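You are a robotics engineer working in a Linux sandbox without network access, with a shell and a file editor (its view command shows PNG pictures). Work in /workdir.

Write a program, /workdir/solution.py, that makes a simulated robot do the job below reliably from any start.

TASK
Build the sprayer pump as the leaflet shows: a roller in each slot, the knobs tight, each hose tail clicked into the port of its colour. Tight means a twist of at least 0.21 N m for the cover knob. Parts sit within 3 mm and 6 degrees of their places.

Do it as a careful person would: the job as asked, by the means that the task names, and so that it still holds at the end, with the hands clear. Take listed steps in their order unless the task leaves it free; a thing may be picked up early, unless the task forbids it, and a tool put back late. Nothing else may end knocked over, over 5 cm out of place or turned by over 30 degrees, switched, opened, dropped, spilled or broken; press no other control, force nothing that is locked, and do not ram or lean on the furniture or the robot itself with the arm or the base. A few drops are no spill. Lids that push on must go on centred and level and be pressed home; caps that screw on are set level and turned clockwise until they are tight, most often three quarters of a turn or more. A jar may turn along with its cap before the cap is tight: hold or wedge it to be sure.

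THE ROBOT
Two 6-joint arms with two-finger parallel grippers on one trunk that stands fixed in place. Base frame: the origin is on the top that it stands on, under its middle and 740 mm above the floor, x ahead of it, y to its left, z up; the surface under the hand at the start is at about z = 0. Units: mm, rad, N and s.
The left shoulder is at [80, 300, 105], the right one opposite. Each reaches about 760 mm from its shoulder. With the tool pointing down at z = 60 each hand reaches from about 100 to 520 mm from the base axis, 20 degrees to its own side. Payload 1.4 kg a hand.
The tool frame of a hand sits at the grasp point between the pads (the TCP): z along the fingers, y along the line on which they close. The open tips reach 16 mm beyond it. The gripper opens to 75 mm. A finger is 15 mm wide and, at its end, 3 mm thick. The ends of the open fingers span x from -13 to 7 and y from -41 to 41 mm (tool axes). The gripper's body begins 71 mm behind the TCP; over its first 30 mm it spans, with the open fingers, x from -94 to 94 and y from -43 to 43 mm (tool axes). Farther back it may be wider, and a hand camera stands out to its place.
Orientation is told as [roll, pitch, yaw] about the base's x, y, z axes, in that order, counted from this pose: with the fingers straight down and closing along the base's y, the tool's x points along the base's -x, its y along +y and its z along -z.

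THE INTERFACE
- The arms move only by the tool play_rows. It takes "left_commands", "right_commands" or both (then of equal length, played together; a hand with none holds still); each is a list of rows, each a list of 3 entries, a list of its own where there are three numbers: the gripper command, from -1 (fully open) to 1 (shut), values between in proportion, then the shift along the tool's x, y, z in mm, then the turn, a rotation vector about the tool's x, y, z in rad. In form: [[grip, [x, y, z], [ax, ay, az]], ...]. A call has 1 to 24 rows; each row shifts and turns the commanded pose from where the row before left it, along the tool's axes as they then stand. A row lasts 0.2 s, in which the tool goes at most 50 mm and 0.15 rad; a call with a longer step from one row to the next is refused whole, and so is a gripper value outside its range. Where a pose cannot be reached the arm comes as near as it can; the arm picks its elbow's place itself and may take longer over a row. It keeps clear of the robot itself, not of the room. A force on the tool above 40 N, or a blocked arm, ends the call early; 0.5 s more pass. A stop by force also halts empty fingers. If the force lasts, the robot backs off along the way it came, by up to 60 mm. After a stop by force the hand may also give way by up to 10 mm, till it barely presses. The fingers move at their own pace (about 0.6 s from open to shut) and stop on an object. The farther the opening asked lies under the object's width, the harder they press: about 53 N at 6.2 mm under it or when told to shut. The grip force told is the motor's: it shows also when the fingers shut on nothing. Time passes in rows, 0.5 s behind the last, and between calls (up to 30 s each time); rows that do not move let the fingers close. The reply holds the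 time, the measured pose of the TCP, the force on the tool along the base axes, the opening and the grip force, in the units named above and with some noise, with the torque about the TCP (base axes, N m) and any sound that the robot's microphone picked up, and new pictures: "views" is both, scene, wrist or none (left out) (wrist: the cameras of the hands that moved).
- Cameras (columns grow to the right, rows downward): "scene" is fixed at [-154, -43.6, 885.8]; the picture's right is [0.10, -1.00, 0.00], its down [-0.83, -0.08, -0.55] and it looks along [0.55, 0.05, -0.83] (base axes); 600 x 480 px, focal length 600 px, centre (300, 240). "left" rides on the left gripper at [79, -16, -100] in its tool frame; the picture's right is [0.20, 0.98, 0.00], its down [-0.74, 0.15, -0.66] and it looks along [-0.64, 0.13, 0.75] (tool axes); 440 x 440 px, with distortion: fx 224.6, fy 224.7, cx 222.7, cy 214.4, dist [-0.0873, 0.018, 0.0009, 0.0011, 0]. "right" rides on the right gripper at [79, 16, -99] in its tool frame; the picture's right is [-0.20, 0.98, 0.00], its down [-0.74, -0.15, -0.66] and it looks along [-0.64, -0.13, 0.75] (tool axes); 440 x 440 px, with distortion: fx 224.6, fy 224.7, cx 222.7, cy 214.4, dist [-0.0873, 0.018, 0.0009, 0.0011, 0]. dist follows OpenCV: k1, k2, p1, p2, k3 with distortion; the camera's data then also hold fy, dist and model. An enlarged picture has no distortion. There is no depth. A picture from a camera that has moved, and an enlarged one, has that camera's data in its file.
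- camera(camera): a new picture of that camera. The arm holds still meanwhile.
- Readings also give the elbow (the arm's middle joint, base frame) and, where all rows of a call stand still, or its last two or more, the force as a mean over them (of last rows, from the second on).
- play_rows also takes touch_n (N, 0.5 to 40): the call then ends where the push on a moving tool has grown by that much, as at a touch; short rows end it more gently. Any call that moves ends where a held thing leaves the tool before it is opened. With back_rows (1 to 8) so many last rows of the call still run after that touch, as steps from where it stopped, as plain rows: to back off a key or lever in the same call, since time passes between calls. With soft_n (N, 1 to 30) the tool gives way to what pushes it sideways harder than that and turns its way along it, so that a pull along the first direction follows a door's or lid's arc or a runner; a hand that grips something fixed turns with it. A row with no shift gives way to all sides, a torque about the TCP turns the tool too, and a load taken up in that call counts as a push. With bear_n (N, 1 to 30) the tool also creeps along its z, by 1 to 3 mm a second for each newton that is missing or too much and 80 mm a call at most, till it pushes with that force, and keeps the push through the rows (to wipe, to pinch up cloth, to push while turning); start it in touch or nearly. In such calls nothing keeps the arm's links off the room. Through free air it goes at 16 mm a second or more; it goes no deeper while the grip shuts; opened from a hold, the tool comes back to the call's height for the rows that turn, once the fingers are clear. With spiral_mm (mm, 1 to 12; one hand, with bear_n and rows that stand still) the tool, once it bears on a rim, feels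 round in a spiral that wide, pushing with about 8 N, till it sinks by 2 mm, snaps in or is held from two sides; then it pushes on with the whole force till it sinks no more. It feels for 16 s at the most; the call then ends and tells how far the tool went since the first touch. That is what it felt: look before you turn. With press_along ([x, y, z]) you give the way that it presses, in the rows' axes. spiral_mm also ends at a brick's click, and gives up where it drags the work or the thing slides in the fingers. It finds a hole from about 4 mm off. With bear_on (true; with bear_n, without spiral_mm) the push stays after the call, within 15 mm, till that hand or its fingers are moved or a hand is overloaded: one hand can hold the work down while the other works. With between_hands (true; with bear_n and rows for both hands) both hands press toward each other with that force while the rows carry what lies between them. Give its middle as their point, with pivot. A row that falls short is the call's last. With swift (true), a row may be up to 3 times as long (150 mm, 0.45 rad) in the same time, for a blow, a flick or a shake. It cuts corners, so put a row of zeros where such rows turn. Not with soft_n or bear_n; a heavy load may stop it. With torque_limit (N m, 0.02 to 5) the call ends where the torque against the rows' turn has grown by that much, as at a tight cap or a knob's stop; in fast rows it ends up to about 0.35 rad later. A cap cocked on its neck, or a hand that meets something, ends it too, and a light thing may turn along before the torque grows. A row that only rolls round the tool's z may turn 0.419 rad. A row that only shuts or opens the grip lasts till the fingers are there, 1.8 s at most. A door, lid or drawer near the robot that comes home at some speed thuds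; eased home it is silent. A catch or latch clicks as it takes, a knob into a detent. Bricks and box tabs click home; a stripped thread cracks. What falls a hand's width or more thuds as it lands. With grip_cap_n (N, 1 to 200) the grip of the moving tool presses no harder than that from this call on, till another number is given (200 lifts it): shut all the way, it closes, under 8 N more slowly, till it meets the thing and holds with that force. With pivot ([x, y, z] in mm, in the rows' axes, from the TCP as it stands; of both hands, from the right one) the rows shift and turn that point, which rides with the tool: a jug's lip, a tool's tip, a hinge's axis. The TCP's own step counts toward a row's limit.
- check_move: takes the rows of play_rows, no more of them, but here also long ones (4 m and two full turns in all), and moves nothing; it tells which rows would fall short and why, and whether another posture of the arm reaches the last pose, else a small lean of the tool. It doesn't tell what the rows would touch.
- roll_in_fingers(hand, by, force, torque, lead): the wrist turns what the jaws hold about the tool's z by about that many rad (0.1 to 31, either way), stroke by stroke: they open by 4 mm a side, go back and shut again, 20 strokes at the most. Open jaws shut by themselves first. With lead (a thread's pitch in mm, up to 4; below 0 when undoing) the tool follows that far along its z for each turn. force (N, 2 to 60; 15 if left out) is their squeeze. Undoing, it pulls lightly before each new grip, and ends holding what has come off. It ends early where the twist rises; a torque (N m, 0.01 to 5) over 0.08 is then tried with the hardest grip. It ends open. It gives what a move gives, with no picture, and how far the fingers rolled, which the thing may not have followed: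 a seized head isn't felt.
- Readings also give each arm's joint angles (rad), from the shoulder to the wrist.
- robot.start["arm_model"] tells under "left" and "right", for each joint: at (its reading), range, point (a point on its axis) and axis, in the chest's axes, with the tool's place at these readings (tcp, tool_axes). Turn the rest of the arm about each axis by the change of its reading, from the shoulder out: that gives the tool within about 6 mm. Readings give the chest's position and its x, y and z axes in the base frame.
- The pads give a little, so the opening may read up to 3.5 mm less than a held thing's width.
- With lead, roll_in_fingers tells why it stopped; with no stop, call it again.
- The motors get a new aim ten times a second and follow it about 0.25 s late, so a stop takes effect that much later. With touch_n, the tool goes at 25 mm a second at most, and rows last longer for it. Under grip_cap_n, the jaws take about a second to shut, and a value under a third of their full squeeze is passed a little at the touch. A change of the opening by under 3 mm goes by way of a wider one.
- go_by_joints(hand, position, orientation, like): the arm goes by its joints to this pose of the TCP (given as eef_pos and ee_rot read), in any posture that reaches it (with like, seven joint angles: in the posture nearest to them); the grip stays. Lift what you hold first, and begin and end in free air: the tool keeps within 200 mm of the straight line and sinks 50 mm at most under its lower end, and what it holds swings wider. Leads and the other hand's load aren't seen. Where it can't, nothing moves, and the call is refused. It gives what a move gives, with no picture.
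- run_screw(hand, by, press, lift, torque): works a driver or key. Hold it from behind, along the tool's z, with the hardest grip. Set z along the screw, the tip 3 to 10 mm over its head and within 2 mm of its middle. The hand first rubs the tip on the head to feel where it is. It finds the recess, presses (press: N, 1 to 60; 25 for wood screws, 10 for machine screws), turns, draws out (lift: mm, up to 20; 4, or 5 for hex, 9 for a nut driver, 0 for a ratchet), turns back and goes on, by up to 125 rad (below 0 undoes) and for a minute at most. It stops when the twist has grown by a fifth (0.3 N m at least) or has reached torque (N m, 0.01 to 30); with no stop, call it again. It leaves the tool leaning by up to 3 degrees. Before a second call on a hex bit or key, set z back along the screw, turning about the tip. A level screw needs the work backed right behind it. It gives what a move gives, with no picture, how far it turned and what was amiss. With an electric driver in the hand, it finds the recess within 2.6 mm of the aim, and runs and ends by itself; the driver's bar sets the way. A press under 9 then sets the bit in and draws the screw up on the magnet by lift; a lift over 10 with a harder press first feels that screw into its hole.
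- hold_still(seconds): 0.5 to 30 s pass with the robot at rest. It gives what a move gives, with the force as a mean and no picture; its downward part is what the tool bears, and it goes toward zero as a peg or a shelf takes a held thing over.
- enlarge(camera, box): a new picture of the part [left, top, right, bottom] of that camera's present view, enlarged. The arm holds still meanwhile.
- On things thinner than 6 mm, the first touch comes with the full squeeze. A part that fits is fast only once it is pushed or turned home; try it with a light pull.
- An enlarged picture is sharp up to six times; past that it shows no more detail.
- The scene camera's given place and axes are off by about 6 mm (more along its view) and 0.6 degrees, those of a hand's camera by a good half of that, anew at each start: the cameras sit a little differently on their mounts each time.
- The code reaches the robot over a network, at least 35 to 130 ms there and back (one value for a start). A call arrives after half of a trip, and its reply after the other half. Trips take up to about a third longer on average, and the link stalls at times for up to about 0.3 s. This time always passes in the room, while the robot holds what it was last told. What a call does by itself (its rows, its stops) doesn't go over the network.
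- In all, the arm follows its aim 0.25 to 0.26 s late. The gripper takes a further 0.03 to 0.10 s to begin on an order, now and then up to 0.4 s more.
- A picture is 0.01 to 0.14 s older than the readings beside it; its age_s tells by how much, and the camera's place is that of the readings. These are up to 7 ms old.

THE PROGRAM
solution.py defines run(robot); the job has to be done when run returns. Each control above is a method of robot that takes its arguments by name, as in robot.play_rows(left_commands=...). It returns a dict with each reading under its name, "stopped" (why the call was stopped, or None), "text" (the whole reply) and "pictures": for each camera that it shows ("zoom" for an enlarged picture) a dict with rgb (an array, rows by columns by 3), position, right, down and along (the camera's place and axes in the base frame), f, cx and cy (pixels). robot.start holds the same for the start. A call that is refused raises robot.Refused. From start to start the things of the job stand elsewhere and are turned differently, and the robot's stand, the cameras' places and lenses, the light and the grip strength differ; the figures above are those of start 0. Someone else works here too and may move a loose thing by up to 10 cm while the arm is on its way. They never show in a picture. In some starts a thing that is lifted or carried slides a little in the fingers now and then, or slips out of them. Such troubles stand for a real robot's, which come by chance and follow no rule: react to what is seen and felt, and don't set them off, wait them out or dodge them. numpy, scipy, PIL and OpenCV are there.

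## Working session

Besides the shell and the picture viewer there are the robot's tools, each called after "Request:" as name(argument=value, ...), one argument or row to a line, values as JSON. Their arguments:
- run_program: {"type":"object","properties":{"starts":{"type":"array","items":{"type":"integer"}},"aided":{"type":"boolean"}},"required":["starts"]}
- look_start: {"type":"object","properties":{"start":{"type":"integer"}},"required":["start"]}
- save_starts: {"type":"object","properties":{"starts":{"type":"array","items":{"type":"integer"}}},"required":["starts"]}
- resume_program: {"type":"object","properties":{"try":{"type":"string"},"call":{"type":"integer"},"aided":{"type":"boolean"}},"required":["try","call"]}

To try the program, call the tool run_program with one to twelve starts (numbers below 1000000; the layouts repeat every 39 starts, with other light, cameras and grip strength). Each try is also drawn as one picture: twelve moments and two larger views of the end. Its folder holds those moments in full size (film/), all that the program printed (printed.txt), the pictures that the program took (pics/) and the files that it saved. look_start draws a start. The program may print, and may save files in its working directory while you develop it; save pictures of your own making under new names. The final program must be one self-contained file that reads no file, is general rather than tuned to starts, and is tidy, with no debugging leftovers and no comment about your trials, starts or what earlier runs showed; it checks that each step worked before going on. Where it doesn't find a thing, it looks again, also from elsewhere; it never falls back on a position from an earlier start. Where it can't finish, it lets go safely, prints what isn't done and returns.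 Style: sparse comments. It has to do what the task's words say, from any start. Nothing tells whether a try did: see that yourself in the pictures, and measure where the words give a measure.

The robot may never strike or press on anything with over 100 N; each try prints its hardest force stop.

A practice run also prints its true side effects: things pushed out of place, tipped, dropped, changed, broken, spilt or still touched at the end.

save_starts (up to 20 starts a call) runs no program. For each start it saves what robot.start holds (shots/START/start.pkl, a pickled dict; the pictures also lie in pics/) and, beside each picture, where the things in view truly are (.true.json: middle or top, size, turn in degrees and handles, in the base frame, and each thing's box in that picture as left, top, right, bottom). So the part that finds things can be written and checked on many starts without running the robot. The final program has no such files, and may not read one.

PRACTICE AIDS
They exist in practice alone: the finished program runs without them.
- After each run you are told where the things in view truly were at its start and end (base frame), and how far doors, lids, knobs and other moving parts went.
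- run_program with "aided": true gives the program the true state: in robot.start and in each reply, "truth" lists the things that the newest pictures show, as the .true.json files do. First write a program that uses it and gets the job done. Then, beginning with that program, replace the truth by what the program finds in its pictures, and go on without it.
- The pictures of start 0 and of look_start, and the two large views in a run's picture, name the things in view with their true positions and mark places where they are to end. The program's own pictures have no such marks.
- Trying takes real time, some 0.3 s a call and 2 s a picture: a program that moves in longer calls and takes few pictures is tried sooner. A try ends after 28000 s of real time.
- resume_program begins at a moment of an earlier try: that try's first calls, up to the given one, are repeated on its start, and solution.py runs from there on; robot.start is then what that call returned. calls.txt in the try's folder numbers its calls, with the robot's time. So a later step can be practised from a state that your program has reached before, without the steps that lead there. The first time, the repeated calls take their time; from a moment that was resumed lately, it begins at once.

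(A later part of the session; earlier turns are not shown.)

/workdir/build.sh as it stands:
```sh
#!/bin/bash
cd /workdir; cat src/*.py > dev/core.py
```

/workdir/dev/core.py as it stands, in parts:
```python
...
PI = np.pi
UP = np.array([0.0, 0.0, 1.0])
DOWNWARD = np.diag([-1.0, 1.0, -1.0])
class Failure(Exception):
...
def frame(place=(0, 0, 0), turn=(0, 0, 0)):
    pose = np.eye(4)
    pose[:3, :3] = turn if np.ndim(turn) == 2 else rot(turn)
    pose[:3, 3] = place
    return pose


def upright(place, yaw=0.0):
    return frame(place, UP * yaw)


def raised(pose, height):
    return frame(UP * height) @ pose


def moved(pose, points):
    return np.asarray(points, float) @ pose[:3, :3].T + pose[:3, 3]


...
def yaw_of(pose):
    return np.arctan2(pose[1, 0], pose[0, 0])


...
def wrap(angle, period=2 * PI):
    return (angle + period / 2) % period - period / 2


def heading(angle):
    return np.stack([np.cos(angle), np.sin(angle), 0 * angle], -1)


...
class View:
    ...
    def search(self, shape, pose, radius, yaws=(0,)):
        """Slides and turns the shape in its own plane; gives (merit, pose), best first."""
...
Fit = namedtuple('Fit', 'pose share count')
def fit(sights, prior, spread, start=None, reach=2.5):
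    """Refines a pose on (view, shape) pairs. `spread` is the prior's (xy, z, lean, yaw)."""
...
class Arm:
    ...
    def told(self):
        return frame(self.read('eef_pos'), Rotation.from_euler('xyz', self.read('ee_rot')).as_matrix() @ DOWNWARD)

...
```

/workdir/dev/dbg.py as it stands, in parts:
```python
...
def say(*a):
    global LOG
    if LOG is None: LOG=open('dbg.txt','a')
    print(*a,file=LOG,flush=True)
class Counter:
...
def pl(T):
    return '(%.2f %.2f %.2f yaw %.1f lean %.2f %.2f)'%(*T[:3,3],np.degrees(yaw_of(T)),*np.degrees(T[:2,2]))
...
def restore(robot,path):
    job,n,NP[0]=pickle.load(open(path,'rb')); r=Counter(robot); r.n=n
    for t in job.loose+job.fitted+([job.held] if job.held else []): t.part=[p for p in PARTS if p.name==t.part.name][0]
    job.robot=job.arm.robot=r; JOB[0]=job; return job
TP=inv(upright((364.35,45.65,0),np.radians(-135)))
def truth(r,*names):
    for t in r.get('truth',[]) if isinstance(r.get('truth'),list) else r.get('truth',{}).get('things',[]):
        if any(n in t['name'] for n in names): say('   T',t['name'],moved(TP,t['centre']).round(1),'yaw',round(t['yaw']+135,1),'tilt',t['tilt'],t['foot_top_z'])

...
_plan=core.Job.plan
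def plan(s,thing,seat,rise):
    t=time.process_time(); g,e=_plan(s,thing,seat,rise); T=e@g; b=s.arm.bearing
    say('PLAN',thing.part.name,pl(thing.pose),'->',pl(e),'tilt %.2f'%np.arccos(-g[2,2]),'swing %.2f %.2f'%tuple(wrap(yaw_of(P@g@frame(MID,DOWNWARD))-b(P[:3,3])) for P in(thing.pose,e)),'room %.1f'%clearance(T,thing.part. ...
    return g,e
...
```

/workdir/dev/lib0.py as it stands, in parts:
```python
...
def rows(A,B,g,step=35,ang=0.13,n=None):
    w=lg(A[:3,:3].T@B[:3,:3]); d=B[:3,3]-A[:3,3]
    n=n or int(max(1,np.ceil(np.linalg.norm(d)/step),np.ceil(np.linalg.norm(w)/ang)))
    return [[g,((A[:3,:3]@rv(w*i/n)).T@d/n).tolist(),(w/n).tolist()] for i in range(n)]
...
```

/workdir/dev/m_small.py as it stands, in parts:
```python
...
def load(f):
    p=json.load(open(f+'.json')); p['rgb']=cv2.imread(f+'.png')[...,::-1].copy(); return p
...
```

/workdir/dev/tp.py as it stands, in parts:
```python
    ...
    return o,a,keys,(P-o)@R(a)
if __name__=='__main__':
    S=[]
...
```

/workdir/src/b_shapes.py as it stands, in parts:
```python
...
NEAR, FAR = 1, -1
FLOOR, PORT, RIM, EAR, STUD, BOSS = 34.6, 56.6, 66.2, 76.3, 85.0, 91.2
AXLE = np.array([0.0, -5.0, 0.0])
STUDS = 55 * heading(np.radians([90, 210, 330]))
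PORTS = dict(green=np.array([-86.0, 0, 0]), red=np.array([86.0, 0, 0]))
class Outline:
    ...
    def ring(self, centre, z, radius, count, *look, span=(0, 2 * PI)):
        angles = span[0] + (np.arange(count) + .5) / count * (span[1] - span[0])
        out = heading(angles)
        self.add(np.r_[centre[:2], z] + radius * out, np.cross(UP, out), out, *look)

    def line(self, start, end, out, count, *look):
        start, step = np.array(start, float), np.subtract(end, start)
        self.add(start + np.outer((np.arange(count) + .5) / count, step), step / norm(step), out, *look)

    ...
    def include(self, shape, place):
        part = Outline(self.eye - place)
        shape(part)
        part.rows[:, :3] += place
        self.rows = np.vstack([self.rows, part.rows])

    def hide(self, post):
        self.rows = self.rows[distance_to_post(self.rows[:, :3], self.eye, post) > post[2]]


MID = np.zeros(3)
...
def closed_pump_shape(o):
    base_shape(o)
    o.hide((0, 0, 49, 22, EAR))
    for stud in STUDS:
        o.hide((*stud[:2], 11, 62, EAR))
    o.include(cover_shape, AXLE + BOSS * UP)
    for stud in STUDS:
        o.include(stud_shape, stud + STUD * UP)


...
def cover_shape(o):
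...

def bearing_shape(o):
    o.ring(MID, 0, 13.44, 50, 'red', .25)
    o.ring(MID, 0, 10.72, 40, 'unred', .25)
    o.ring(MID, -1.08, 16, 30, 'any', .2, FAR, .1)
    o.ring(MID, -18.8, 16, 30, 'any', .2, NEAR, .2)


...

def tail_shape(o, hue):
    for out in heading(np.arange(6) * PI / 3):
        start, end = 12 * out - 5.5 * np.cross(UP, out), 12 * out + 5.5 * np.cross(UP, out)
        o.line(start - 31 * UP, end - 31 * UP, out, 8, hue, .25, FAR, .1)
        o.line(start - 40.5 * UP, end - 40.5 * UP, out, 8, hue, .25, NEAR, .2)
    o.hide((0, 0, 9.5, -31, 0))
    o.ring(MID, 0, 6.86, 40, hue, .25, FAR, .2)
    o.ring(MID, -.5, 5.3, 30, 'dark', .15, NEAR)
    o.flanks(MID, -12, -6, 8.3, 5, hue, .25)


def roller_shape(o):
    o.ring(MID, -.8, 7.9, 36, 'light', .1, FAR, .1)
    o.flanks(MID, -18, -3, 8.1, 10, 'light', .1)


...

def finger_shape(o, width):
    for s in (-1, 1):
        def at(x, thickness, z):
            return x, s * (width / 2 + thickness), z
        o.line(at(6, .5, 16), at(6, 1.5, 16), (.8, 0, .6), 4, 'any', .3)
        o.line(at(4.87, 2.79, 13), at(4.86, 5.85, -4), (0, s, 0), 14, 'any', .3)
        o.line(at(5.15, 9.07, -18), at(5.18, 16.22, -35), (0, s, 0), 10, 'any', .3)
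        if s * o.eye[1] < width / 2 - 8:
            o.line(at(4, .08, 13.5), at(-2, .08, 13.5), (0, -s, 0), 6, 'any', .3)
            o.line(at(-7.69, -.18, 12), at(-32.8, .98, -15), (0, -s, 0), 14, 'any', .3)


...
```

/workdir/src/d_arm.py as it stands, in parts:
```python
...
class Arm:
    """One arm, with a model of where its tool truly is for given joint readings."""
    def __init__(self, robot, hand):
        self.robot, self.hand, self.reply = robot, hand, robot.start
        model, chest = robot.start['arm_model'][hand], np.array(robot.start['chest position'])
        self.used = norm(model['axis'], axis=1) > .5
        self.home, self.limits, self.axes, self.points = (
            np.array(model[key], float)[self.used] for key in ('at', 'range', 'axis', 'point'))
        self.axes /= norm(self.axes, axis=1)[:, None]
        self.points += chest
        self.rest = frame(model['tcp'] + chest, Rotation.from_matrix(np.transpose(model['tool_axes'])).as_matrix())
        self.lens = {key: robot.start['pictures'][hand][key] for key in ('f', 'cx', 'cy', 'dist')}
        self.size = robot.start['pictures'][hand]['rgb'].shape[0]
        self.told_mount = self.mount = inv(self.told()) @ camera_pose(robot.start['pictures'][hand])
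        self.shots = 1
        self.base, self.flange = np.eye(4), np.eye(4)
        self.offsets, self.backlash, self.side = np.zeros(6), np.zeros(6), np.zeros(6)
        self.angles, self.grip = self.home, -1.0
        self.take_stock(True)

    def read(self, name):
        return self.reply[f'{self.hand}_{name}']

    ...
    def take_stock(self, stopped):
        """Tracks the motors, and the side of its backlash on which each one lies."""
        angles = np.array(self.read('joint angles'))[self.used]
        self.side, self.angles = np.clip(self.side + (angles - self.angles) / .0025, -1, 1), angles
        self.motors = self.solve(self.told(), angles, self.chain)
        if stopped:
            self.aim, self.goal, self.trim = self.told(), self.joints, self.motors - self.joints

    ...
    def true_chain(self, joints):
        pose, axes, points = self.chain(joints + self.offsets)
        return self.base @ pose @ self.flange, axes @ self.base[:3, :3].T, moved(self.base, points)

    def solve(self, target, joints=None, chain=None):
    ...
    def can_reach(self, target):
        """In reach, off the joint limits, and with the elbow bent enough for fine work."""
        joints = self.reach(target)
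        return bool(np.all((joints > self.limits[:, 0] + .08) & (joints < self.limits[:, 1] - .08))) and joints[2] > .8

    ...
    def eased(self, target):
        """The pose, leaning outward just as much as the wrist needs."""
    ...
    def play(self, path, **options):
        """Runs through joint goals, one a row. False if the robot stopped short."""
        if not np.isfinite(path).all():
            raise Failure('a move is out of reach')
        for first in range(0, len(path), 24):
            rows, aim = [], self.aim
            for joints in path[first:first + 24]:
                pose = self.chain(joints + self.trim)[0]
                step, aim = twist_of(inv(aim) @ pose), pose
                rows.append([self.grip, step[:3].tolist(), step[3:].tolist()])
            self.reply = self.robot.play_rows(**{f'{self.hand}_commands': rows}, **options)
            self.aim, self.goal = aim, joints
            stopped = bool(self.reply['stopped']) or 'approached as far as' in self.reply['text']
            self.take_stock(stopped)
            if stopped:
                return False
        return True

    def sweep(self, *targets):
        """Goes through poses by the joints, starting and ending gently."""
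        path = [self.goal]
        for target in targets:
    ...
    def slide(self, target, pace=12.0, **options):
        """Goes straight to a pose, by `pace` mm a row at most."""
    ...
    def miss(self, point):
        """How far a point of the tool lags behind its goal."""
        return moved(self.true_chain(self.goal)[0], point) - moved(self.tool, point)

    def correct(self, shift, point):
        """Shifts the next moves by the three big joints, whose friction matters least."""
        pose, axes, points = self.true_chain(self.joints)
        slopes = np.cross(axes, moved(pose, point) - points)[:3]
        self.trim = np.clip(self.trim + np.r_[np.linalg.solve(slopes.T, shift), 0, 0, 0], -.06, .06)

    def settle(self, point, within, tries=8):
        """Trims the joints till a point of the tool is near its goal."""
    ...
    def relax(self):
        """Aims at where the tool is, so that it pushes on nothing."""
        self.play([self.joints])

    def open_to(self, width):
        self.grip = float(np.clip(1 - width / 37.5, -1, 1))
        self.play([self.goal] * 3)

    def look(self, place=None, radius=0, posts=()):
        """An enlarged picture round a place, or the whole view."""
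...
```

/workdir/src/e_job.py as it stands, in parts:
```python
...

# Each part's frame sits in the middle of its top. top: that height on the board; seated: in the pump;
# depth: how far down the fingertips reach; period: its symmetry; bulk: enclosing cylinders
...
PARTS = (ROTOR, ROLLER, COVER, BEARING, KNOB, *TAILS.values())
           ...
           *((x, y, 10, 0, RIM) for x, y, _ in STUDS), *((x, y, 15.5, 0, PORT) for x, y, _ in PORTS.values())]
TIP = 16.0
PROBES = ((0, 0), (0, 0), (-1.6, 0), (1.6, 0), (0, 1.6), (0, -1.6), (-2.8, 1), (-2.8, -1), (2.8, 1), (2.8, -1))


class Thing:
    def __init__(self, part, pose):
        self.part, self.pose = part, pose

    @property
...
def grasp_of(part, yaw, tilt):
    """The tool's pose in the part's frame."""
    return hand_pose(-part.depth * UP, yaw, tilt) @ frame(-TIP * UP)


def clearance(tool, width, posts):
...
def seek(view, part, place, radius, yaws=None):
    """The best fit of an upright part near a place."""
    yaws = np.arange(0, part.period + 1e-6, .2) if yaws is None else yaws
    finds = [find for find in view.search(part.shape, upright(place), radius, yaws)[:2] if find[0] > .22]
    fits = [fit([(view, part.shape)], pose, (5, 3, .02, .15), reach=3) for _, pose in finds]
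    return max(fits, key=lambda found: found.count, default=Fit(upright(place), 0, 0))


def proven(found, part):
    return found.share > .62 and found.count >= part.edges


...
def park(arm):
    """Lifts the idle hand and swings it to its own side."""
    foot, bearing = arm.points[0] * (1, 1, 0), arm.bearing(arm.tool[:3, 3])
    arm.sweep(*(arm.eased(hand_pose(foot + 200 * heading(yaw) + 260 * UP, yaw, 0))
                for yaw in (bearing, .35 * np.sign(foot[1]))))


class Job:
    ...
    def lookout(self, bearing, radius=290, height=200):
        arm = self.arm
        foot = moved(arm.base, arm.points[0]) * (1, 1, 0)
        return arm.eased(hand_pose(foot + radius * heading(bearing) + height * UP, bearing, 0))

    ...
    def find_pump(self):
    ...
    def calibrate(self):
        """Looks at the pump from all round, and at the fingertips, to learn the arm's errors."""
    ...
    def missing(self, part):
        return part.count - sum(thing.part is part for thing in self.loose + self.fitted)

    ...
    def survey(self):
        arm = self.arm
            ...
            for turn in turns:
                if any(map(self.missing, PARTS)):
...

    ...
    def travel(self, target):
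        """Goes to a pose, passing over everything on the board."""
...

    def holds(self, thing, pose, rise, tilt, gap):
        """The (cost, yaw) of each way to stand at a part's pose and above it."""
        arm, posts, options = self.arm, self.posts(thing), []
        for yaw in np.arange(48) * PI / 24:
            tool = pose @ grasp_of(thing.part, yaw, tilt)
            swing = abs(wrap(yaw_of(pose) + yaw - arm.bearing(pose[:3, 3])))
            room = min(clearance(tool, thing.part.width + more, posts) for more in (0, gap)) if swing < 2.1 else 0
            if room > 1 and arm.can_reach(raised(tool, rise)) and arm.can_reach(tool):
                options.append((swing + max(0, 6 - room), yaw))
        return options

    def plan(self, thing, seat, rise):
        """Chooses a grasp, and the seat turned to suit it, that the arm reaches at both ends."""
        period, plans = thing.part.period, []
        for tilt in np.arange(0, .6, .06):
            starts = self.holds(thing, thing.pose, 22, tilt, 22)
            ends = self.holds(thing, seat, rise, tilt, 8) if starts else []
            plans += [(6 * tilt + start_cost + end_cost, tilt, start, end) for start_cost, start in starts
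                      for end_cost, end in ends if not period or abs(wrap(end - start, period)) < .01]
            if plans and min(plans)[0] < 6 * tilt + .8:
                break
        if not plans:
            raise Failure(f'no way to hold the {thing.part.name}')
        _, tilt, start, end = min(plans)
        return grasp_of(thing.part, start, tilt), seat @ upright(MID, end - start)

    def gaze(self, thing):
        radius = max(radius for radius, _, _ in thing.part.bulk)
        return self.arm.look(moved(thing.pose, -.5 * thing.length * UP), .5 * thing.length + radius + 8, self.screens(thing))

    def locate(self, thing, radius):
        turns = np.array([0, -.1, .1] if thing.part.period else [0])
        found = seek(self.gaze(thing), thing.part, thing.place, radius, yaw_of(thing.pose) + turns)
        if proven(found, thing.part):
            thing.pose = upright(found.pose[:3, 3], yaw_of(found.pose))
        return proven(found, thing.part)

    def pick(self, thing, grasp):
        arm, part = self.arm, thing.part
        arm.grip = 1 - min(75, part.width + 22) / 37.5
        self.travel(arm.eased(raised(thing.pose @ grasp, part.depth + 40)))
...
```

```bash
cd /workdir && python3 - <<'E'
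import re
def sub(path,old,new,count=1):
    s=open(path).read(); assert old in s,(path,old[:60]); open(path,'w').write(s.replace(old,new,count))
B='src/b_shapes.py'
s=open(B).read()
a=s.index('def tail_shape'); b=s.index('def roller_shape')
s=s[:a]+'''def hexagon(o, hue, z, side):
    for out in heading(np.arange(6) * PI / 3):
        middle, half = 12.2 * out + z * UP, 5.8 * np.cross(UP, out)
        o.line(middle - half, middle + half, out, 10, hue, .25, side)


def seated_tail_shape(o, hue):
    hexagon(o, hue, -32.6, FAR)
    o.hide((0, 0, 9.5, -32, 0))
    o.ring(MID, 0, 7.03, 40, hue, .25, FAR, .2)
    o.ring(MID, 0, 5.34, 30, 'dark', .15, NEAR)


def tail_shape(o, hue):
    hexagon(o, hue, -41.6, NEAR)
    seated_tail_shape(o, hue)


def whole_tail_shape(o, hue):
    hexagon(o, hue, -41.6, NEAR)
    o.rows = o.rows[np.abs(o.rows[:, :3] @ np.cross(UP, o.eye)) > 8 * norm(o.eye[:2])]
    o.ring(MID, -56.9, 8.1, 50, hue, .25, NEAR, .15)
    seated_tail_shape(o, hue)


'''+s[b:]
s=s.replace('''def finger_shape''','''def seated_roller_shape(o):
    o.ring(MID, -.8, 7.9, 44, 'light', .15)


def finger_shape''')
s=s.replace('''    o.include(cover_shape, AXLE + BOSS * UP)
    for stud in STUDS:
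''','''    o.include(seated_cover_shape, AXLE + BOSS * UP)
    for stud in STUDS:
''')
s=s.replace('''def bearing_shape(o):
    o.ring(MID, 0, 13.44, 50, 'red', .25)
    o.ring(MID, 0, 10.72, 40, 'unred', .25)
    o.ring(MID, -1.08, 16, 30, 'any', .2, FAR, .1)
    o.ring(MID, -18.8, 16, 30, 'any', .2, NEAR, .2)
''','''def seated_cover_shape(o):
    cover_shape(o)
    for x, y, _ in STUDS - AXLE:
        o.hide((x, y, 5.5, -16, -5))
    o.hide((0, 0, 9, -1, 26))


def seated_bearing_shape(o):
    o.ring(MID, 0, 13.6, 50, 'red', .25)
    o.ring(MID, 0, 10.85, 40, 'unred', .25)


def bearing_shape(o):
    seated_bearing_shape(o)
    o.ring(MID, -1.1, 16.2, 30, 'any', .2, FAR, .1)
    o.ring(MID, -19, 16.2, 30, 'any', .2, NEAR, .2)
''')
open(B,'w').write(s)

D='src/d_arm.py'
sub(D,"        self.angles, self.grip = self.home, -1.0\n","        self.angles, self.grip = self.home, -1.0\n        self.least, self.sound = -np.inf, ''\n")
sub(D,"""            self.take_stock(stopped)
            if stopped:
""","""            self.take_stock(stopped)
            self.sound = self.reply['text'].partition('heard:')[2].partition('\\n')[0] or self.sound
            if self.width < self.least:
                self.least = -np.inf
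                raise Failure('it slipped out of the fingers')
            if stopped:
""")
sub(D,"""        self.grip = float(np.clip(1 - width / 37.5, -1, 1))
        self.play([self.goal] * 3)
""","""        self.grip, self.least = float(np.clip(1 - width / 37.5, -1, 1)), -np.inf
        self.play([self.goal] * 3)

    def clasp(self, width):
        \"\"\"Shuts the fingers on something that wide, and from then on watches that it stays.\"\"\"
        self.open_to(0)
        if not width - 4.5 < self.width < width + 2.5:
            raise Failure('the fingers missed it')
        self.least = width - 7
""")

J='src/e_job.py'
s=open(J).read()
a=s.index("# Each part's frame"); b=s.index('PARTS = ')
s=s[:a]+'''# Each part's frame sits in the middle of its top. shapes: its outline standing, held and fitted;
# top: its height on the board; seated: in the pump; depth: how far down the fingertips reach;
# period: its symmetry; bulk: enclosing cylinders (radius, low, high); patch: its (hue, size, z)
# from afar; edges: how many outline points prove it.
Part = namedtuple('Part', 'name count shapes top seated width depth period bulk patch edges')
Shapes = namedtuple('Shapes', 'standing held fitted')
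ROTOR = Part('rotor', 1, Shapes(rotor_shape, rotor_shape, seated_rotor_shape), 106, 116.5, 16, 30, PI / 3,
             ((33, -82, -51), (8.5, -92, 0)), ('dark', 18, -66), 70)
ROLLER = Part('roller', 6, Shapes(roller_shape, whole_roller_shape, seated_roller_shape), 45, 65.6, 16, 9, 0,
              ((8.5, -31, 0),), ('pale', 6, -9), 25)
COVER = Part('cover', 1, Shapes(cover_shape, cover_shape, seated_cover_shape), 51, 91.2, 46, 11, 2 * PI,
             ((53, -25, -15), (23.5, -15, 0)), ('blue', 15, -13), 110)
BEARING = Part('bearing', 1, Shapes(bearing_shape, bearing_shape, seated_bearing_shape), 34, 96.2, 32, 9, 0,
               ((16.5, -20, 0),), ('ungreen', 9, -2), 65)
KNOB = Part('knob', 3, Shapes(knob_shape, knob_shape, knob_shape), 38, 100.3, 31, 9, PI / 3,
            ((16.5, -24, 0),), ('dark', 9, -6), 50)
TAILS = {hue: Part(f'{hue} hose tail', 1,
                   Shapes(*(partial(shape, hue=hue) for shape in (tail_shape, whole_tail_shape, seated_tail_shape))),
                   72, 98.2, 16.5, 27, PI / 3, ((14.5, -42, -32), (9, -58, 0)), (hue, 9, -27), 45) for hue in PORTS}
'''+s[b:]
s=s.replace("view.search(part.shape,","view.search(part.shapes.standing,").replace("fit([(view, part.shape)]","fit([(view, part.shapes.standing)]")
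s=s.replace("""        self.part, self.pose = part, pose
""","""        self.part, self.pose, self.home = part, pose, pose
""")
s=s.replace("TIP = 16.0\n","TIP = 16.0\nPITCH = 1.25\n")
a=s.index("    def holds(self"); 
s=s[:a]+'''    def holds(self, thing, pose, rise, tilt, gap):
        """The (cost, yaw, swing) of each way to stand at a part's pose and above it."""
        arm, posts, options = self.arm, self.posts(thing), []
        for yaw in np.arange(48) * PI / 24:
            tool = pose @ grasp_of(thing.part, yaw, tilt)
            swing = wrap(yaw_of(pose) + yaw - arm.bearing(pose[:3, 3]))
            room = min(clearance(tool, thing.part.width + more, posts) for more in (0, gap)) if abs(swing) < 2.1 else 0
            if room > 1 and arm.can_reach(raised(tool, rise)) and arm.can_reach(tool):
                options.append((abs(swing) + max(0, 6 - room), yaw, swing))
        return options

    def plan(self, thing, seat, low, high):
        """Chooses a grasp, and the seat turned to suit it, that the arm reaches at both ends."""
        period, plans = thing.part.period, []
        for tilt in np.arange(0, .6, .06):
            starts = self.holds(thing, thing.pose, 22, tilt, 22)
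            ends = self.holds(thing, raised(seat, low), high - low, tilt, 8) if starts else []
            plans += [(6 * tilt + start_cost + end_cost, tilt, start, end) for start_cost, start, _ in starts
                      for end_cost, end, _ in ends if not period or abs(wrap(end - start, period)) < .01]
            if plans and min(plans)[0] < 6 * tilt + .8:
                break
        if not plans:
            raise Failure('there is no way to hold it')
        _, tilt, start, end = min(plans)
        return grasp_of(thing.part, start, tilt), seat @ upright(MID, end - start)

    def plan_strokes(self, knob, seat):
        """Chooses a grasp, the seat turned to where a stroke begins, and the stroke's angle."""
        plans = []
        for tilt in np.arange(.06, .5, .06):
            starts = self.holds(knob, knob.pose, 22, tilt, 22)
            swings = np.sort([swing for _, _, swing in self.holds(knob, seat, 14, tilt, 16)])
            run = max(np.split(swings, np.flatnonzero(np.diff(swings) > .2) + 1), key=len)
            if starts and len(run) > 4:
                angle = min(np.ptp(run), PI)
                plans.append((4 * tilt - angle, tilt, min(starts)[1], run.mean() + angle / 2, angle))
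            if plans and min(plans)[0] < 4 * tilt + .24 - PI:
                break
        if not plans:
            raise Failure('there is no way to turn it')
        _, tilt, yaw, first, angle = min(plans)
        return grasp_of(KNOB, yaw, tilt), upright(seat[:3, 3], self.arm.bearing(seat[:3, 3]) + first - yaw), angle

    def gaze(self, thing, margin=8):
        radius = max(radius for radius, _, _ in thing.part.bulk)
        return self.arm.look(moved(thing.pose, -.5 * thing.length * UP), .5 * thing.length + radius + margin, self.screens(thing))

    def locate(self, thing, radius):
        turns = np.array([0, -.1, .1] if thing.part.period else [0])
        found = seek(self.gaze(thing), thing.part, thing.place, radius, yaw_of(thing.pose) + turns)
        if not proven(found, thing.part):
            self.loose.remove(thing)
            raise Failure('it is no longer where it was')
        thing.pose = thing.home = upright(found.pose[:3, 3], yaw_of(found.pose))

    def pick(self, thing, grasp):
        arm, part = self.arm, thing.part
        arm.grip = 1 - min(75, part.width + 22) / 37.5
        self.travel(arm.eased(raised(thing.pose @ grasp, part.depth + 40)))
        self.locate(thing, 14)
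        for height in (part.depth + 8, 0):
            arm.slide(arm.eased(raised(thing.pose @ grasp, height)))
            arm.settle(TIP * UP, 1.2)
            self.locate(thing, 4)
        if norm((inv(grasp) @ inv(thing.pose) @ arm.tool)[:3, 3]) > 2:
            arm.slide(thing.pose @ grasp)
            arm.settle(TIP * UP, 1.2)
        self.loose.remove(thing)
        self.hold = inv(arm.tool) @ thing.pose
        arm.clasp(part.width)
        self.held = thing
        arm.slide(raised(arm.tool, 22), pace=8)
        self.check_hold()

    def check_hold(self):
        """Looks how the part lies in the fingers, searching wider if it has slid."""
        thing, tool = self.held, self.arm.tool
        thing.pose, shape = tool @ self.hold, thing.part.shapes.held
        view = self.gaze(thing, 12)
        found = fit([(view, shape)], thing.pose, (1.5, 1.5, .02, .05))
        if found.share < .7:
            finds = [find for lean in (0, -.15, .15, -.3, .3)
                     for find in view.search(shape, tool @ frame(MID, (0, lean, 0)) @ self.hold, 12)]
            fits = [fit([(view, shape)], pose, (4, 4, .08, .1)) for _, pose in sorted(finds, key=lambda find: -find[0])[:3]]
            found = max([found] + [other for other in fits if other.share > found.share + .1], key=lambda other: other.count)
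        if found.share > .5:
            thing.pose, self.hold = found.pose, inv(self.arm.tool) @ found.pose
        return found

    def check_pump(self):
        if self.held:
            self.held.pose = self.arm.tool @ self.hold
        cover = next((thing for thing in self.fitted if thing.part is COVER), None)
        view = self.arm.look(50 * UP, 120, self.screens(cover) + (self.held.posts if self.held else []))
        found = fit([(view, closed_pump_shape if cover else pump_shape)], self.pump, (3, 2, .01, .02), reach=4)
        if found.share > .55 and found.count > 50:
            self.pump = found.pose
        return found

    def check_rotor(self):
        rotor = self.fitted[0]
        screens = [post for thing in self.loose + [self.held] for post in thing.posts]
        view = self.arm.look(moved(self.pump, AXLE + RIM * UP), 48, screens)
        seat = self.pump @ upright(AXLE + ROTOR.seated * UP, yaw_of(rotor.pose))
        found = fit([(view, seated_rotor_shape)], seat, (.7, .4, .003, .06), reach=3)
        if found.share > .5 and found.count > 30:
            pose = inv(self.pump) @ found.pose
            rotor.pose = upright((*pose[:2, 3], ROTOR.seated), yaw_of(pose))
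        return found

    def check_seat(self, thing):
        """Looks where a fitted part is. Gives its offset from its seat."""
        seat, part = self.pump @ thing.pose, thing.part
        shaft = [(*moved(self.pump, AXLE)[:2], 9, RIM, ROTOR.seated)] if part in (ROLLER, BEARING) else []
        view = self.arm.look(moved(seat, min(0, part.patch[2] + 9) * UP), 2 * part.patch[1] + 24, shaft)
        found = fit([(view, part.shapes.fitted)], seat, (1.5, 2, .02, .1), reach=4)
        return found.pose[:3, 3] - seat[:3, 3] if found.share > .45 else None

    def bring(self, thing, grasp, seat, high):
        """Picks a part up and holds it `high` over its seat."""
        arm = self.arm
        self.pick(thing, grasp)
        self.travel(arm.eased(raised(self.pump @ seat, high + 10) @ inv(self.hold)))
        arm.settle(self.foot, 2.5)
        arm.slide(raised(self.pump @ seat, high) @ inv(self.hold), pace=5)
        self.check_hold()
        self.check_pump()

    def fetch(self, part, seat, low, high):
        """Brings the nearest such part over its seat, which comes back turned to suit the grasp."""
        thing = self.nearest(part)
        grasp, seat = self.plan(thing, seat, low, high)
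        self.bring(thing, grasp, seat, high)
        return seat

    @property
    def foot(self):
        return moved(self.hold, -self.held.length * UP)

    def lower(self, seat, until, gate=-9, force=8):
        """Brings the held part down the seat's axis till it is `until` above it, or lands. Gives its height."""
        arm, foot = self.arm, self.foot
        home = self.pump @ seat @ inv(self.hold)
        end = moved(home, foot)
        aimed = moved(arm.true_chain(arm.goal)[0], foot)[2] - end[2]
        frictions, last, stalls, waits = [2.5, 2.5], np.inf, 0, 0
        while True:
            off, push = moved(arm.tool, foot) - end, arm.force[2] - np.clip(np.median(frictions), 0, 7)
            if gate + 1 < off[2] < gate + 5 and norm(off[:2]) > .7 and waits < 5:
                waits += 1
            else:
                if off[2] > last - .7:
                    stalls += 1
                else:
                    stalls, last = 0, off[2]
                    frictions.append(arm.force[2])
                if off[2] < until or stalls > (2 if off[2] < 1.5 else 3) + 4 * (push < force / 2):
                    return off[2]
                aimed -= min(np.clip((force - push) / 3.5, -1, 2.5), off[2] - until + 1)
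            arm.correct(.6 * arm.miss(foot) * (1, 1, 0), foot)
            arm.play([arm.solve(raised(home, aimed))])

    def insert(self, seat, until, gate, enough, force=8):
        """Lowers the held part through a gate. Where it lands higher than `enough`, looks again and tries close by."""
        arm = self.arm
        for ahead, aside in PROBES:
            sight = moved(arm.tool, self.foot) - moved(arm.tool, arm.mount[:3, 3])
            bearing = np.arctan2(sight[1], sight[0])
            aim = frame(ahead * heading(bearing) + aside * heading(bearing + PI / 2)) @ seat
            height = self.lower(aim, until, gate, force)
            if height < enough:
                return aim
            arm.slide(raised(self.pump @ seat, max(height, gate) + 12) @ inv(self.hold), pace=5)
            arm.slide(raised(self.pump @ seat, max(height, gate) + 9) @ inv(self.hold))
            self.check_hold()
            self.check_pump()
        raise Failure('it would not go in')

    def let_go(self):
        arm, part = self.arm, self.held.part
        arm.relax()
        arm.open_to(part.width + 8)
        self.held = None
        arm.slide(arm.eased(raised(arm.tool, part.depth + 10)), pace=6)

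    def release(self, seat):
        thing = self.held
        self.let_go()
        thing.pose = seat
        self.fitted.append(thing)
        self.check_seat(thing)

    def nearest(self, part):
        shoulder = moved(self.arm.base, self.arm.points[0])
        things = [thing for thing in self.loose if thing.part is part]
        if not things:
            raise Failure('it was not found')
        return min(things, key=lambda thing: norm(thing.place - shoulder))

    def fit_rotor(self):
        seat = self.fetch(ROTOR, upright(AXLE + ROTOR.seated * UP), 0, 44)
        self.insert(frame(-.4 * AXLE) @ seat, 22, 31.6, 25)
        self.check_hold()
        self.check_pump()
        self.insert(seat, -2, 10, 2.5)
        self.release(seat)

    def slot(self, index):
        return upright(moved(self.fitted[0].pose, 23.7 * heading(index * PI / 3)) * (1, 1, 0) + ROLLER.seated * UP)

    def fit_roller(self, index):
        seat = self.fetch(ROLLER, self.slot(index), 11.5, 44)
        self.check_rotor()
        seat[:3, 3] = self.slot(index)[:3, 3]
        self.insert(seat, 12.5, 30.5, 20)
        self.release(seat)

    def fit_cover(self):
        seat = self.fetch(COVER, upright(AXLE + COVER.seated * UP), 0, 62)
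        self.insert(seat, 31, 50, 34)
        self.check_hold()
        self.check_pump()
        self.insert(seat, -2, 18.7, 2)
        self.release(seat)

    def fit_bearing(self):
        seat = self.fetch(BEARING, upright(AXLE + BEARING.seated * UP), 5.5, 54)
        self.insert(seat, 27, 42, 30)
        self.check_hold()
        self.check_pump()
        self.insert(seat, 6, 15, 9)
        self.release(seat)

    def twist(self, angle, **options):
        """Turns the hand about the held part's vertical."""
        arm, start = self.arm, self.arm.true_chain(self.arm.goal)[0]
        axis, path = frame(moved(start, self.foot)), [arm.goal]
        for turn in np.linspace(0, angle, int(abs(angle) / .135) + 2)[1:]:
            path.append(arm.solve(axis @ upright(MID, turn) @ inv(axis) @ start, path[-1]))
        return arm.play(path[1:], **options)

    def regrip(self, seat, grasp):
        """Lets go of the knob, turns the hand back and takes it again. Gives its height over the seat."""
        arm, knob = self.arm, self.held
        knob.pose = arm.tool @ self.hold
        arm.open_to(KNOB.width + 16)
        self.twist(wrap(yaw_of(seat) - yaw_of(knob.pose) - PI / 2) + PI / 2)
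        stud = moved(self.pump, seat[:3, 3])
        found = seek(self.gaze(knob), KNOB, np.r_[stud[:2], knob.place[2]], 4, yaw_of(knob.pose) + np.array([0, -.2, .2]))
        if found.share < .5 or norm(found.pose[:2, 3] - stud[:2]) > 5:
            raise Failure('it is not on its stud')
        place = np.r_[(found.pose[:2, 3] + stud[:2]) / 2, found.pose[2, 3]]
        self.hold = inv(grasp)
        arm.slide(upright(place, yaw_of(seat)) @ grasp)
        arm.settle(self.foot, 1.8, 3)
        self.hold = inv(arm.tool) @ upright(place, yaw_of(found.pose))
        arm.clasp(KNOB.width)
        return place[2] - stud[2]

    def tighten(self, idle, steps):
        """Turns on by small steps. True once the twist is about twice what is asked."""
        for _ in range(steps):
            self.twist(-.06)
            if self.arm.read('torque')[2] > idle + .45:
                return True
        return False

    def fit_knob(self, stud):
        arm, knob = self.arm, self.nearest(KNOB)
        grasp, seat, angle = self.plan_strokes(knob, upright(stud + KNOB.seated * UP))
        self.bring(knob, grasp, seat, 22)
        self.insert(seat, -2, 8.7, 10)
        idles = [.1]
        for _ in range(int(9 * 2 * PI / angle)):
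            free = self.twist(-angle, torque_limit=.25)
            if free:
                idles.append(arm.read('torque')[2])
            height = self.regrip(seat, grasp)
            if not free and self.tighten(np.median(idles), min(14, int(angle / .06))):
                if height > 4:
                    raise Failure('it is tight before it is down')
                return self.release(upright(seat[:3, 3], yaw_of(arm.tool @ self.hold)))
            if not free:
                self.regrip(seat, grasp)
        raise Failure('it would not come tight')

    def fit_tail(self, hue):
        arm = self.arm
        seat = self.fetch(TAILS[hue], upright(PORTS[hue] + TAILS[hue].seated * UP), 0, 34)
        arm.sound = ''
        aim = self.insert(seat, -1.5, 16.5, 6)
        for force in (15, 22):
            if 'snap' not in arm.sound:
                self.lower(aim, -5, force=force)
        if 'snap' not in arm.sound:
            raise Failure('it did not click in')
        self.release(seat)

    def recover(self):
        """Puts back what the hand holds, lifts it, and looks for whatever is missing."""
        arm, thing = self.arm, self.held
        if thing and arm.least > 0:
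            home = inv(self.pump) @ thing.home
            arm.slide(raised(arm.tool, 12), pace=5)
            self.travel(arm.eased(raised(thing.home, 30) @ inv(self.hold)))
            self.check_hold()
            self.lower(home, 0)
            self.let_go()
        else:
            self.held = None
            arm.open_to(min(75, arm.width + 12))
            arm.slide(arm.eased(raised(arm.tool, 40)), pace=8)
        self.survey()

    def attempt(self, name, step):
        for _ in range(4):
            try:
                return step()
            except Failure as trouble:
                print(f'{name}: {trouble}')
                self.recover()
        raise Failure(f'gave up on the {name}')

    def steps(self):
        return [('rotor', self.fit_rotor),
                *((f'roller {n + 1}', partial(self.fit_roller, index)) for n, index in enumerate((4, 5, 3, 0, 2, 1))),
                ('cover', self.fit_cover), ('bearing', self.fit_bearing),
                *((f'knob {n + 1}', partial(self.fit_knob, stud)) for n, stud in enumerate(STUDS)),
                *((f'{hue} hose tail', partial(self.fit_tail, hue)) for hue in PORTS)]


def run(robot):
    job = Job(robot)
    steps = job.steps()
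    try:
        park(Arm(robot, 'right'))
        job.find_pump()
        job.calibrate()
        job.survey()
        while steps:
            job.attempt(*steps[0])
            steps.pop(0)
    except (Failure, robot.Refused) as trouble:
        print(f'Stopped: {trouble}')
    job.travel(job.lookout(job.arm.bearing(MID) + .5))
    print('Not done: ' + ', '.join(name for name, _ in steps) if steps else 'The pump is built.')
'''
open(J,'w').write(s)
E
./build.sh; python3 -c "
import sys; sys.path.insert(0,'dev'); import core"
```

```text
(no output)
```

```bash
cd /workdir && python3 - <<'E'
J='src/e_job.py'
s=open(J).read()
a=s.index("    def regrip("); b=s.index("    def tighten(")
s=s[:a]+'''    def regrip(self, seat, grasp):
        """Lets go of the knob, turns the hand back and takes it again. Gives its height over the seat."""
        arm, knob = self.arm, self.held
        knob.pose = arm.tool @ self.hold
        arm.open_to(KNOB.width + 16)
        self.twist(wrap(yaw_of(seat @ grasp @ inv(arm.true_chain(arm.goal)[0])) - PI / 2) + PI / 2)
        stud = moved(self.pump, seat[:3, 3])
        found = seek(self.gaze(knob), KNOB, np.r_[stud[:2], knob.place[2]], 4)
        if found.share < .5 or norm(found.pose[:2, 3] - stud[:2]) > 5:
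            raise Failure('it is not on its stud')
        place = np.r_[(found.pose[:2, 3] + stud[:2]) / 2, found.pose[2, 3]]
        self.hold = inv(grasp)
        arm.slide(upright(place, yaw_of(seat)) @ grasp)
        arm.settle(self.foot, 1.8, 3)
        arm.clasp(KNOB.width)
        return place[2] - stud[2]

'''+s[b:]
s=s.replace("return self.release(upright(seat[:3, 3], yaw_of(arm.tool @ self.hold)))","return self.release(seat)")
s=s.replace('''        found = fit([(view, part.shapes.fitted)], seat, (1.5, 2, .02, .1), reach=4)
''','''        if part is KNOB:
            seat = upright(seat[:3, 3], yaw_of(seek(view, part, seat[:3, 3], 4).pose))
        found = fit([(view, part.shapes.fitted)], seat, (1.5, 2, .02, .1), reach=4)
''')
open(J,'w').write(s)
s=open('dev/dbg.py').read()
s=s.replace("def plan(s,thing,seat,rise):\n    t=time.process_time(); g,e=_plan(s,thing,seat,rise)","def plan(s,thing,seat,*a):\n    t=time.process_time(); g,e=_plan(s,thing,seat,*a)")
s+='''
_ps=core.Job.plan_strokes
def ps(s,knob,seat):
    t=time.process_time(); g,e,a=_ps(s,knob,seat); s.grasp=g
    say('PLAN knob',pl(knob.pose),'->',pl(e),'tilt %.2f angle %.2f cpu %.1f'%(np.arccos(-g[2,2]),a,time.process_time()-t)); return g,e,a
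core.Job.plan_strokes=ps
_cs=core.Job.check_seat
def cs(s,thing):
    r=_cs(s,thing); say('  SEAT',thing.part.name,r)
    if LAST[0]:
        T=[t for t in things(LAST[0]) if thing.part.name in t['name'] and (thing.part is not COVER or 'knob' not in t['name'])]
        if T:
            t=min(T,key=lambda t:norm((moved(TP,t['centre'])-thing.place)[:2])); say('  SEATT',t['name'],'est seat',pl(s.pump@thing.pose),'true',moved(TP,t['centre']).round(1),round(t['yaw']+135,1),t['tilt'],t['foot_top_z'])
    return r
core.Job.check_seat=cs
def traced(name):
    f=getattr(core.Job,name)
    def g(s,*a,**k):
        try: r=f(s,*a,**k)
        except Exception as e: say('FAIL',name,repr(e)); raise
        if name!='attempt' : say('  RET',name,r if np.ndim(r)==0 else '')
        return r
    setattr(core.Job,name,g)
for n in ('lower','regrip','tighten','pick','fetch','insert','fit_knob','fit_tail'): traced(n)
_at=core.Job.attempt
def at(s,name,step):
    say('STEP',name,'call',s.robot.n,'t %.0f'%s.arm.reply['clock'],time.strftime('%H:%M:%S')); return _at(s,name,step)
core.Job.attempt=at
_rc=core.Job.recover
def rc(s):
    say('RECOVER'); r=s.robot.camera(camera='scene'); cv2.imwrite('rec_%d.jpg'%s.robot.n,r['pictures']['scene']['rgb'][...,::-1]); truth(r,''); return _rc(s)
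core.Job.recover=rc
_sv=core.Job.survey
def sv(s):
    _sv(s); say('SURVEY',[(t.part.name,t.place[:2].round(0).tolist()) for t in s.loose],'missing',[p.name for p in PARTS if s.missing(p)])
core.Job.survey=sv
'''
open('dev/dbg.py','w').write(s)
E
cat > solution.py <<'E'
import sys; sys.path.insert(0,'/workdir/dev')
from dbg import *
def run(robot):
    core.run(Counter(robot))
E
./build.sh; python3 -c "
import sys; sys.path.insert(0,'dev'); import dbg"; python3 -m pyflakes dev/core.py 2>&1 | head; cat dev/t12.py | head -40
```

```text
python3.13: No module named pyflakes
import sys; sys.path.insert(0,'/workdir/dev')
from dbg import *
job,n,_=pickle.load(open('/workdir/runs/020_start0/ck_bearing.pkl','rb')); arm=job.arm
print(arm.limits)
for st in STUDS:
    b=arm.bearing(st); print('stud',st,'dist',norm((st-moved(arm.base,arm.points[0]))[:2]))
    for tilt in (0,.06,.12,.18,.24,.3):
        ok=[all(arm.can_reach(upright(st+z*UP)@grasp_of(KNOB,b+s,tilt)) for z in (100,110)) for s in np.radians(np.arange(-135,136,15))]
        print(tilt,''.join('#' if o else '.' for o in ok))
    for s in np.radians([-90,-60,-30,0,30,60,90]): print('   ',np.degrees(s).round(),arm.reach(upright(st+105*UP)@grasp_of(KNOB,b+s,0)))
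```

```bash
cd /workdir && cat > dev/mock.py <<'E'
import sys,os,pickle; sys.path.insert(0,'/workdir/dev'); os.makedirs('/tmp/mock',exist_ok=True); os.chdir('/tmp/mock'); open('dbg.txt','w')
import dbg; dbg.SAVE=False
from dbg import *
class Fake:
    class Refused(Exception): pass
    start={}
    def __init__(s): s.t=0; s.w=75; s.k=0; s.tz=.1
    def reply(s,stop=None,text=''):
        a=s.job.arm; q=a.solve(s.pose,s.q,a.chain); s.q=q; ang=np.zeros(len(a.used)); ang[a.used]=q
        return dict(clock=s.t,left_eef_pos=s.pose[:3,3],left_ee_rot=Rotation.from_matrix(s.pose[:3,:3]@DOWNWARD).as_euler('xyz'),left_force=[0,0,2],left_torque=[0,0,s.tz],left_grip_width=s.w,left_grip_force=0,stopped=stop,text=text,**{'left_joint angles':ang})
    def play_rows(s,left_commands,**o):
        assert 0<len(left_commands)<=24
        for g,d,r in left_commands:
            assert norm(d)<=50 and (norm(r)<=.15 or o.get('swift')),(d,r); s.pose=s.pose@frame(d,r); s.t+=.2
        s.t+=.7; s.w=(1-g)*37.5 if g<1 else s.want-1.5
        if 'torque_limit' in o:
            s.k+=1; s.tz=.1
            if s.k%5==0: s.tz=.6; return s.reply('torque')
        return s.reply(text='heard: snap\n')
    def enlarge(s,camera,box):
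        C=s.pose@s.job.arm.told_mount
        return dict(pictures=dict(zoom=dict(rgb=np.zeros((440,440,3),np.uint8),f=500,cx=220,cy=220,position=C[:3,3],right=C[:3,0],down=C[:3,1],along=C[:3,2])))
    def camera(s,camera): return dict(pictures=dict(scene=dict(rgb=np.zeros((9,9,3),np.uint8))))
def make(path='/workdir/runs/024_start1/ck_survey.pkl'):
    f=Fake(); job=restore(f,path); f.job=job; f.pose=job.arm.told(); f.q=job.arm.motors
    fresh=core.Job.__new__(core.Job)
    job.arm.least,job.arm.sound=-np.inf,''
    for t in job.loose: t.home=t.pose
    _c=core.Arm.clasp
    def clasp(s,w,*a,**k): f.want=w; return _c(s,w,*a,**k)
    core.Arm.clasp=clasp
    core.fit=lambda sights,prior,*a,**k: Fit(prior,.9,200)
    core.seek=lambda view,part,place,radius,yaws=None: Fit(upright(place,0 if yaws is None else yaws[0]),.9,200)
    return job
if __name__=='__main__':
    job=make()
    for name,step in job.steps(): job.attempt(name,step)
    job.travel(job.lookout(job.arm.bearing(MID)+.5))
E
cd dev && python3 - <<'E'
import pickle,sys
sys.path.insert(0,'/workdir/dev')
import core
# old pickles hold the former Part layout
import collections
Old=collections.namedtuple('Part','name count shape top seated width depth period bulk patch edges')
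j=pickle.load(open('/workdir/runs/024_start1/ck_survey.pkl','rb')); print(len(j[0].loose))
E
time python3 mock.py; grep "PLAN\|STEP\|FAIL" /tmp/mock/dbg.txt | cut -c1-200
```

```text
14
STEP rotor call 49 t 99 19:12:45
PLAN rotor (-186.71 61.22 106.00 yaw -0.5 lean 0.00 0.00) -> (0.00 -5.00 116.50 yaw 0.0 lean 0.00 0.00) tilt 0.48 swing -0.35 0.01 room 18.6 cpu 5.8
STEP roller 1 call 90 t 39 19:12:51
PLAN roller (-166.39 -86.82 45.00 yaw -2.8 lean 0.00 0.00) -> (-11.85 -25.52 65.60 yaw 75.0 lean 0.00 0.00) tilt 0.00 swing 0.00 1.80 room -8.6 cpu 3.4
STEP roller 2 call 125 t 74 19:12:55
PLAN roller (-217.03 -86.50 45.00 yaw 3.9 lean 0.00 0.00) -> (11.85 -25.52 65.60 yaw -180.0 lean 0.00 0.00) tilt 0.00 swing 0.54 -2.06 room -8.6 cpu 2.8
STEP roller 3 call 162 t 117 19:12:59
PLAN roller (-166.50 -34.45 45.00 yaw -3.9 lean 0.00 0.00) -> (-23.70 -5.00 65.60 yaw 30.0 lean 0.00 0.00) tilt 0.12 swing 0.05 0.99 room -9.3 cpu 3.6
STEP roller 4 call 197 t 156 19:13:03
PLAN roller (-267.41 -86.33 45.00 yaw -1.6 lean 0.00 0.00) -> (23.70 -5.00 65.60 yaw -112.5 lean 0.00 0.00) tilt 0.12 swing -0.03 -1.24 room -9.3 cpu 3.1
STEP roller 5 call 232 t 193 19:13:06
PLAN roller (-217.09 -34.23 45.00 yaw -0.7 lean 0.00 0.00) -> (-11.85 15.52 65.60 yaw -15.0 lean 0.00 0.00) tilt 0.18 swing 0.02 0.25 room -9.6 cpu 3.4
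STEP roller 6 call 267 t 230 19:13:11
PLAN roller (-267.04 -34.41 45.00 yaw 0.6 lean 0.00 0.00) -> (11.85 15.52 65.60 yaw -67.5 lean 0.00 0.00) tilt 0.24 swing -0.05 -0.61 room -9.9 cpu 4.1
STEP cover call 302 t 265 19:13:15
PLAN cover (203.57 45.71 51.00 yaw 0.1 lean 0.00 0.00) -> (0.00 -5.00 91.20 yaw 0.0 lean 0.00 0.00) tilt 0.24 swing 0.07 -0.39 room 13.7 cpu 1.8
STEP bearing call 351 t 310 19:13:18
PLAN bearing (-60.79 -110.29 34.00 yaw 0.0 lean 0.00 0.00) -> (0.00 -5.00 96.20 yaw -15.0 lean 0.00 0.00) tilt 0.24 swing 0.03 0.01 room -3.2 cpu 4.2
STEP knob 1 call 393 t 347 19:13:22
PLAN knob (149.18 -77.85 38.00 yaw 60.3 lean 0.00 0.00) -> (0.00 55.00 100.30 yaw 135.0 lean 0.00 0.00) tilt 0.36 angle 1.96 cpu 5.0
STEP knob 2 call 456 t 436 19:13:29
PLAN knob (211.54 -78.28 38.00 yaw 0.5 lean 0.00 0.00) -> (-47.63 -27.50 100.30 yaw 120.0 lean 0.00 0.00) tilt 0.12 angle 2.62 cpu 2.3
STEP knob 3 call 517 t 537 19:13:32
PLAN knob (273.90 -78.06 38.00 yaw 59.4 lean 0.00 0.00) -> (47.63 -27.50 100.30 yaw -172.5 lean 0.00 0.00) tilt 0.06 angle 3.14 cpu 0.7
STEP green hose tail call 579 t 650 19:13:34
PLAN green hose tail (8.47 -109.19 72.00 yaw 59.9 lean 0.00 0.00) -> (-86.00 0.00 98.20 yaw 60.0 lean 0.00 0.00) tilt 0.18 swing 0.12 -0.06 room 9.6 cpu 1.8
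STEP red hose tail call 612 t 684 19:13:36
PLAN red hose tail (68.90 -108.68 72.00 yaw 0.2 lean 0.00 0.00) -> (86.00 0.00 98.20 yaw 0.0 lean 0.00 0.00) tilt 0.12 swing -0.06 -0.04 room 9.3 cpu 1.2
real	0m53.556s
user	0m52.781s
sys	0m0.420s
```

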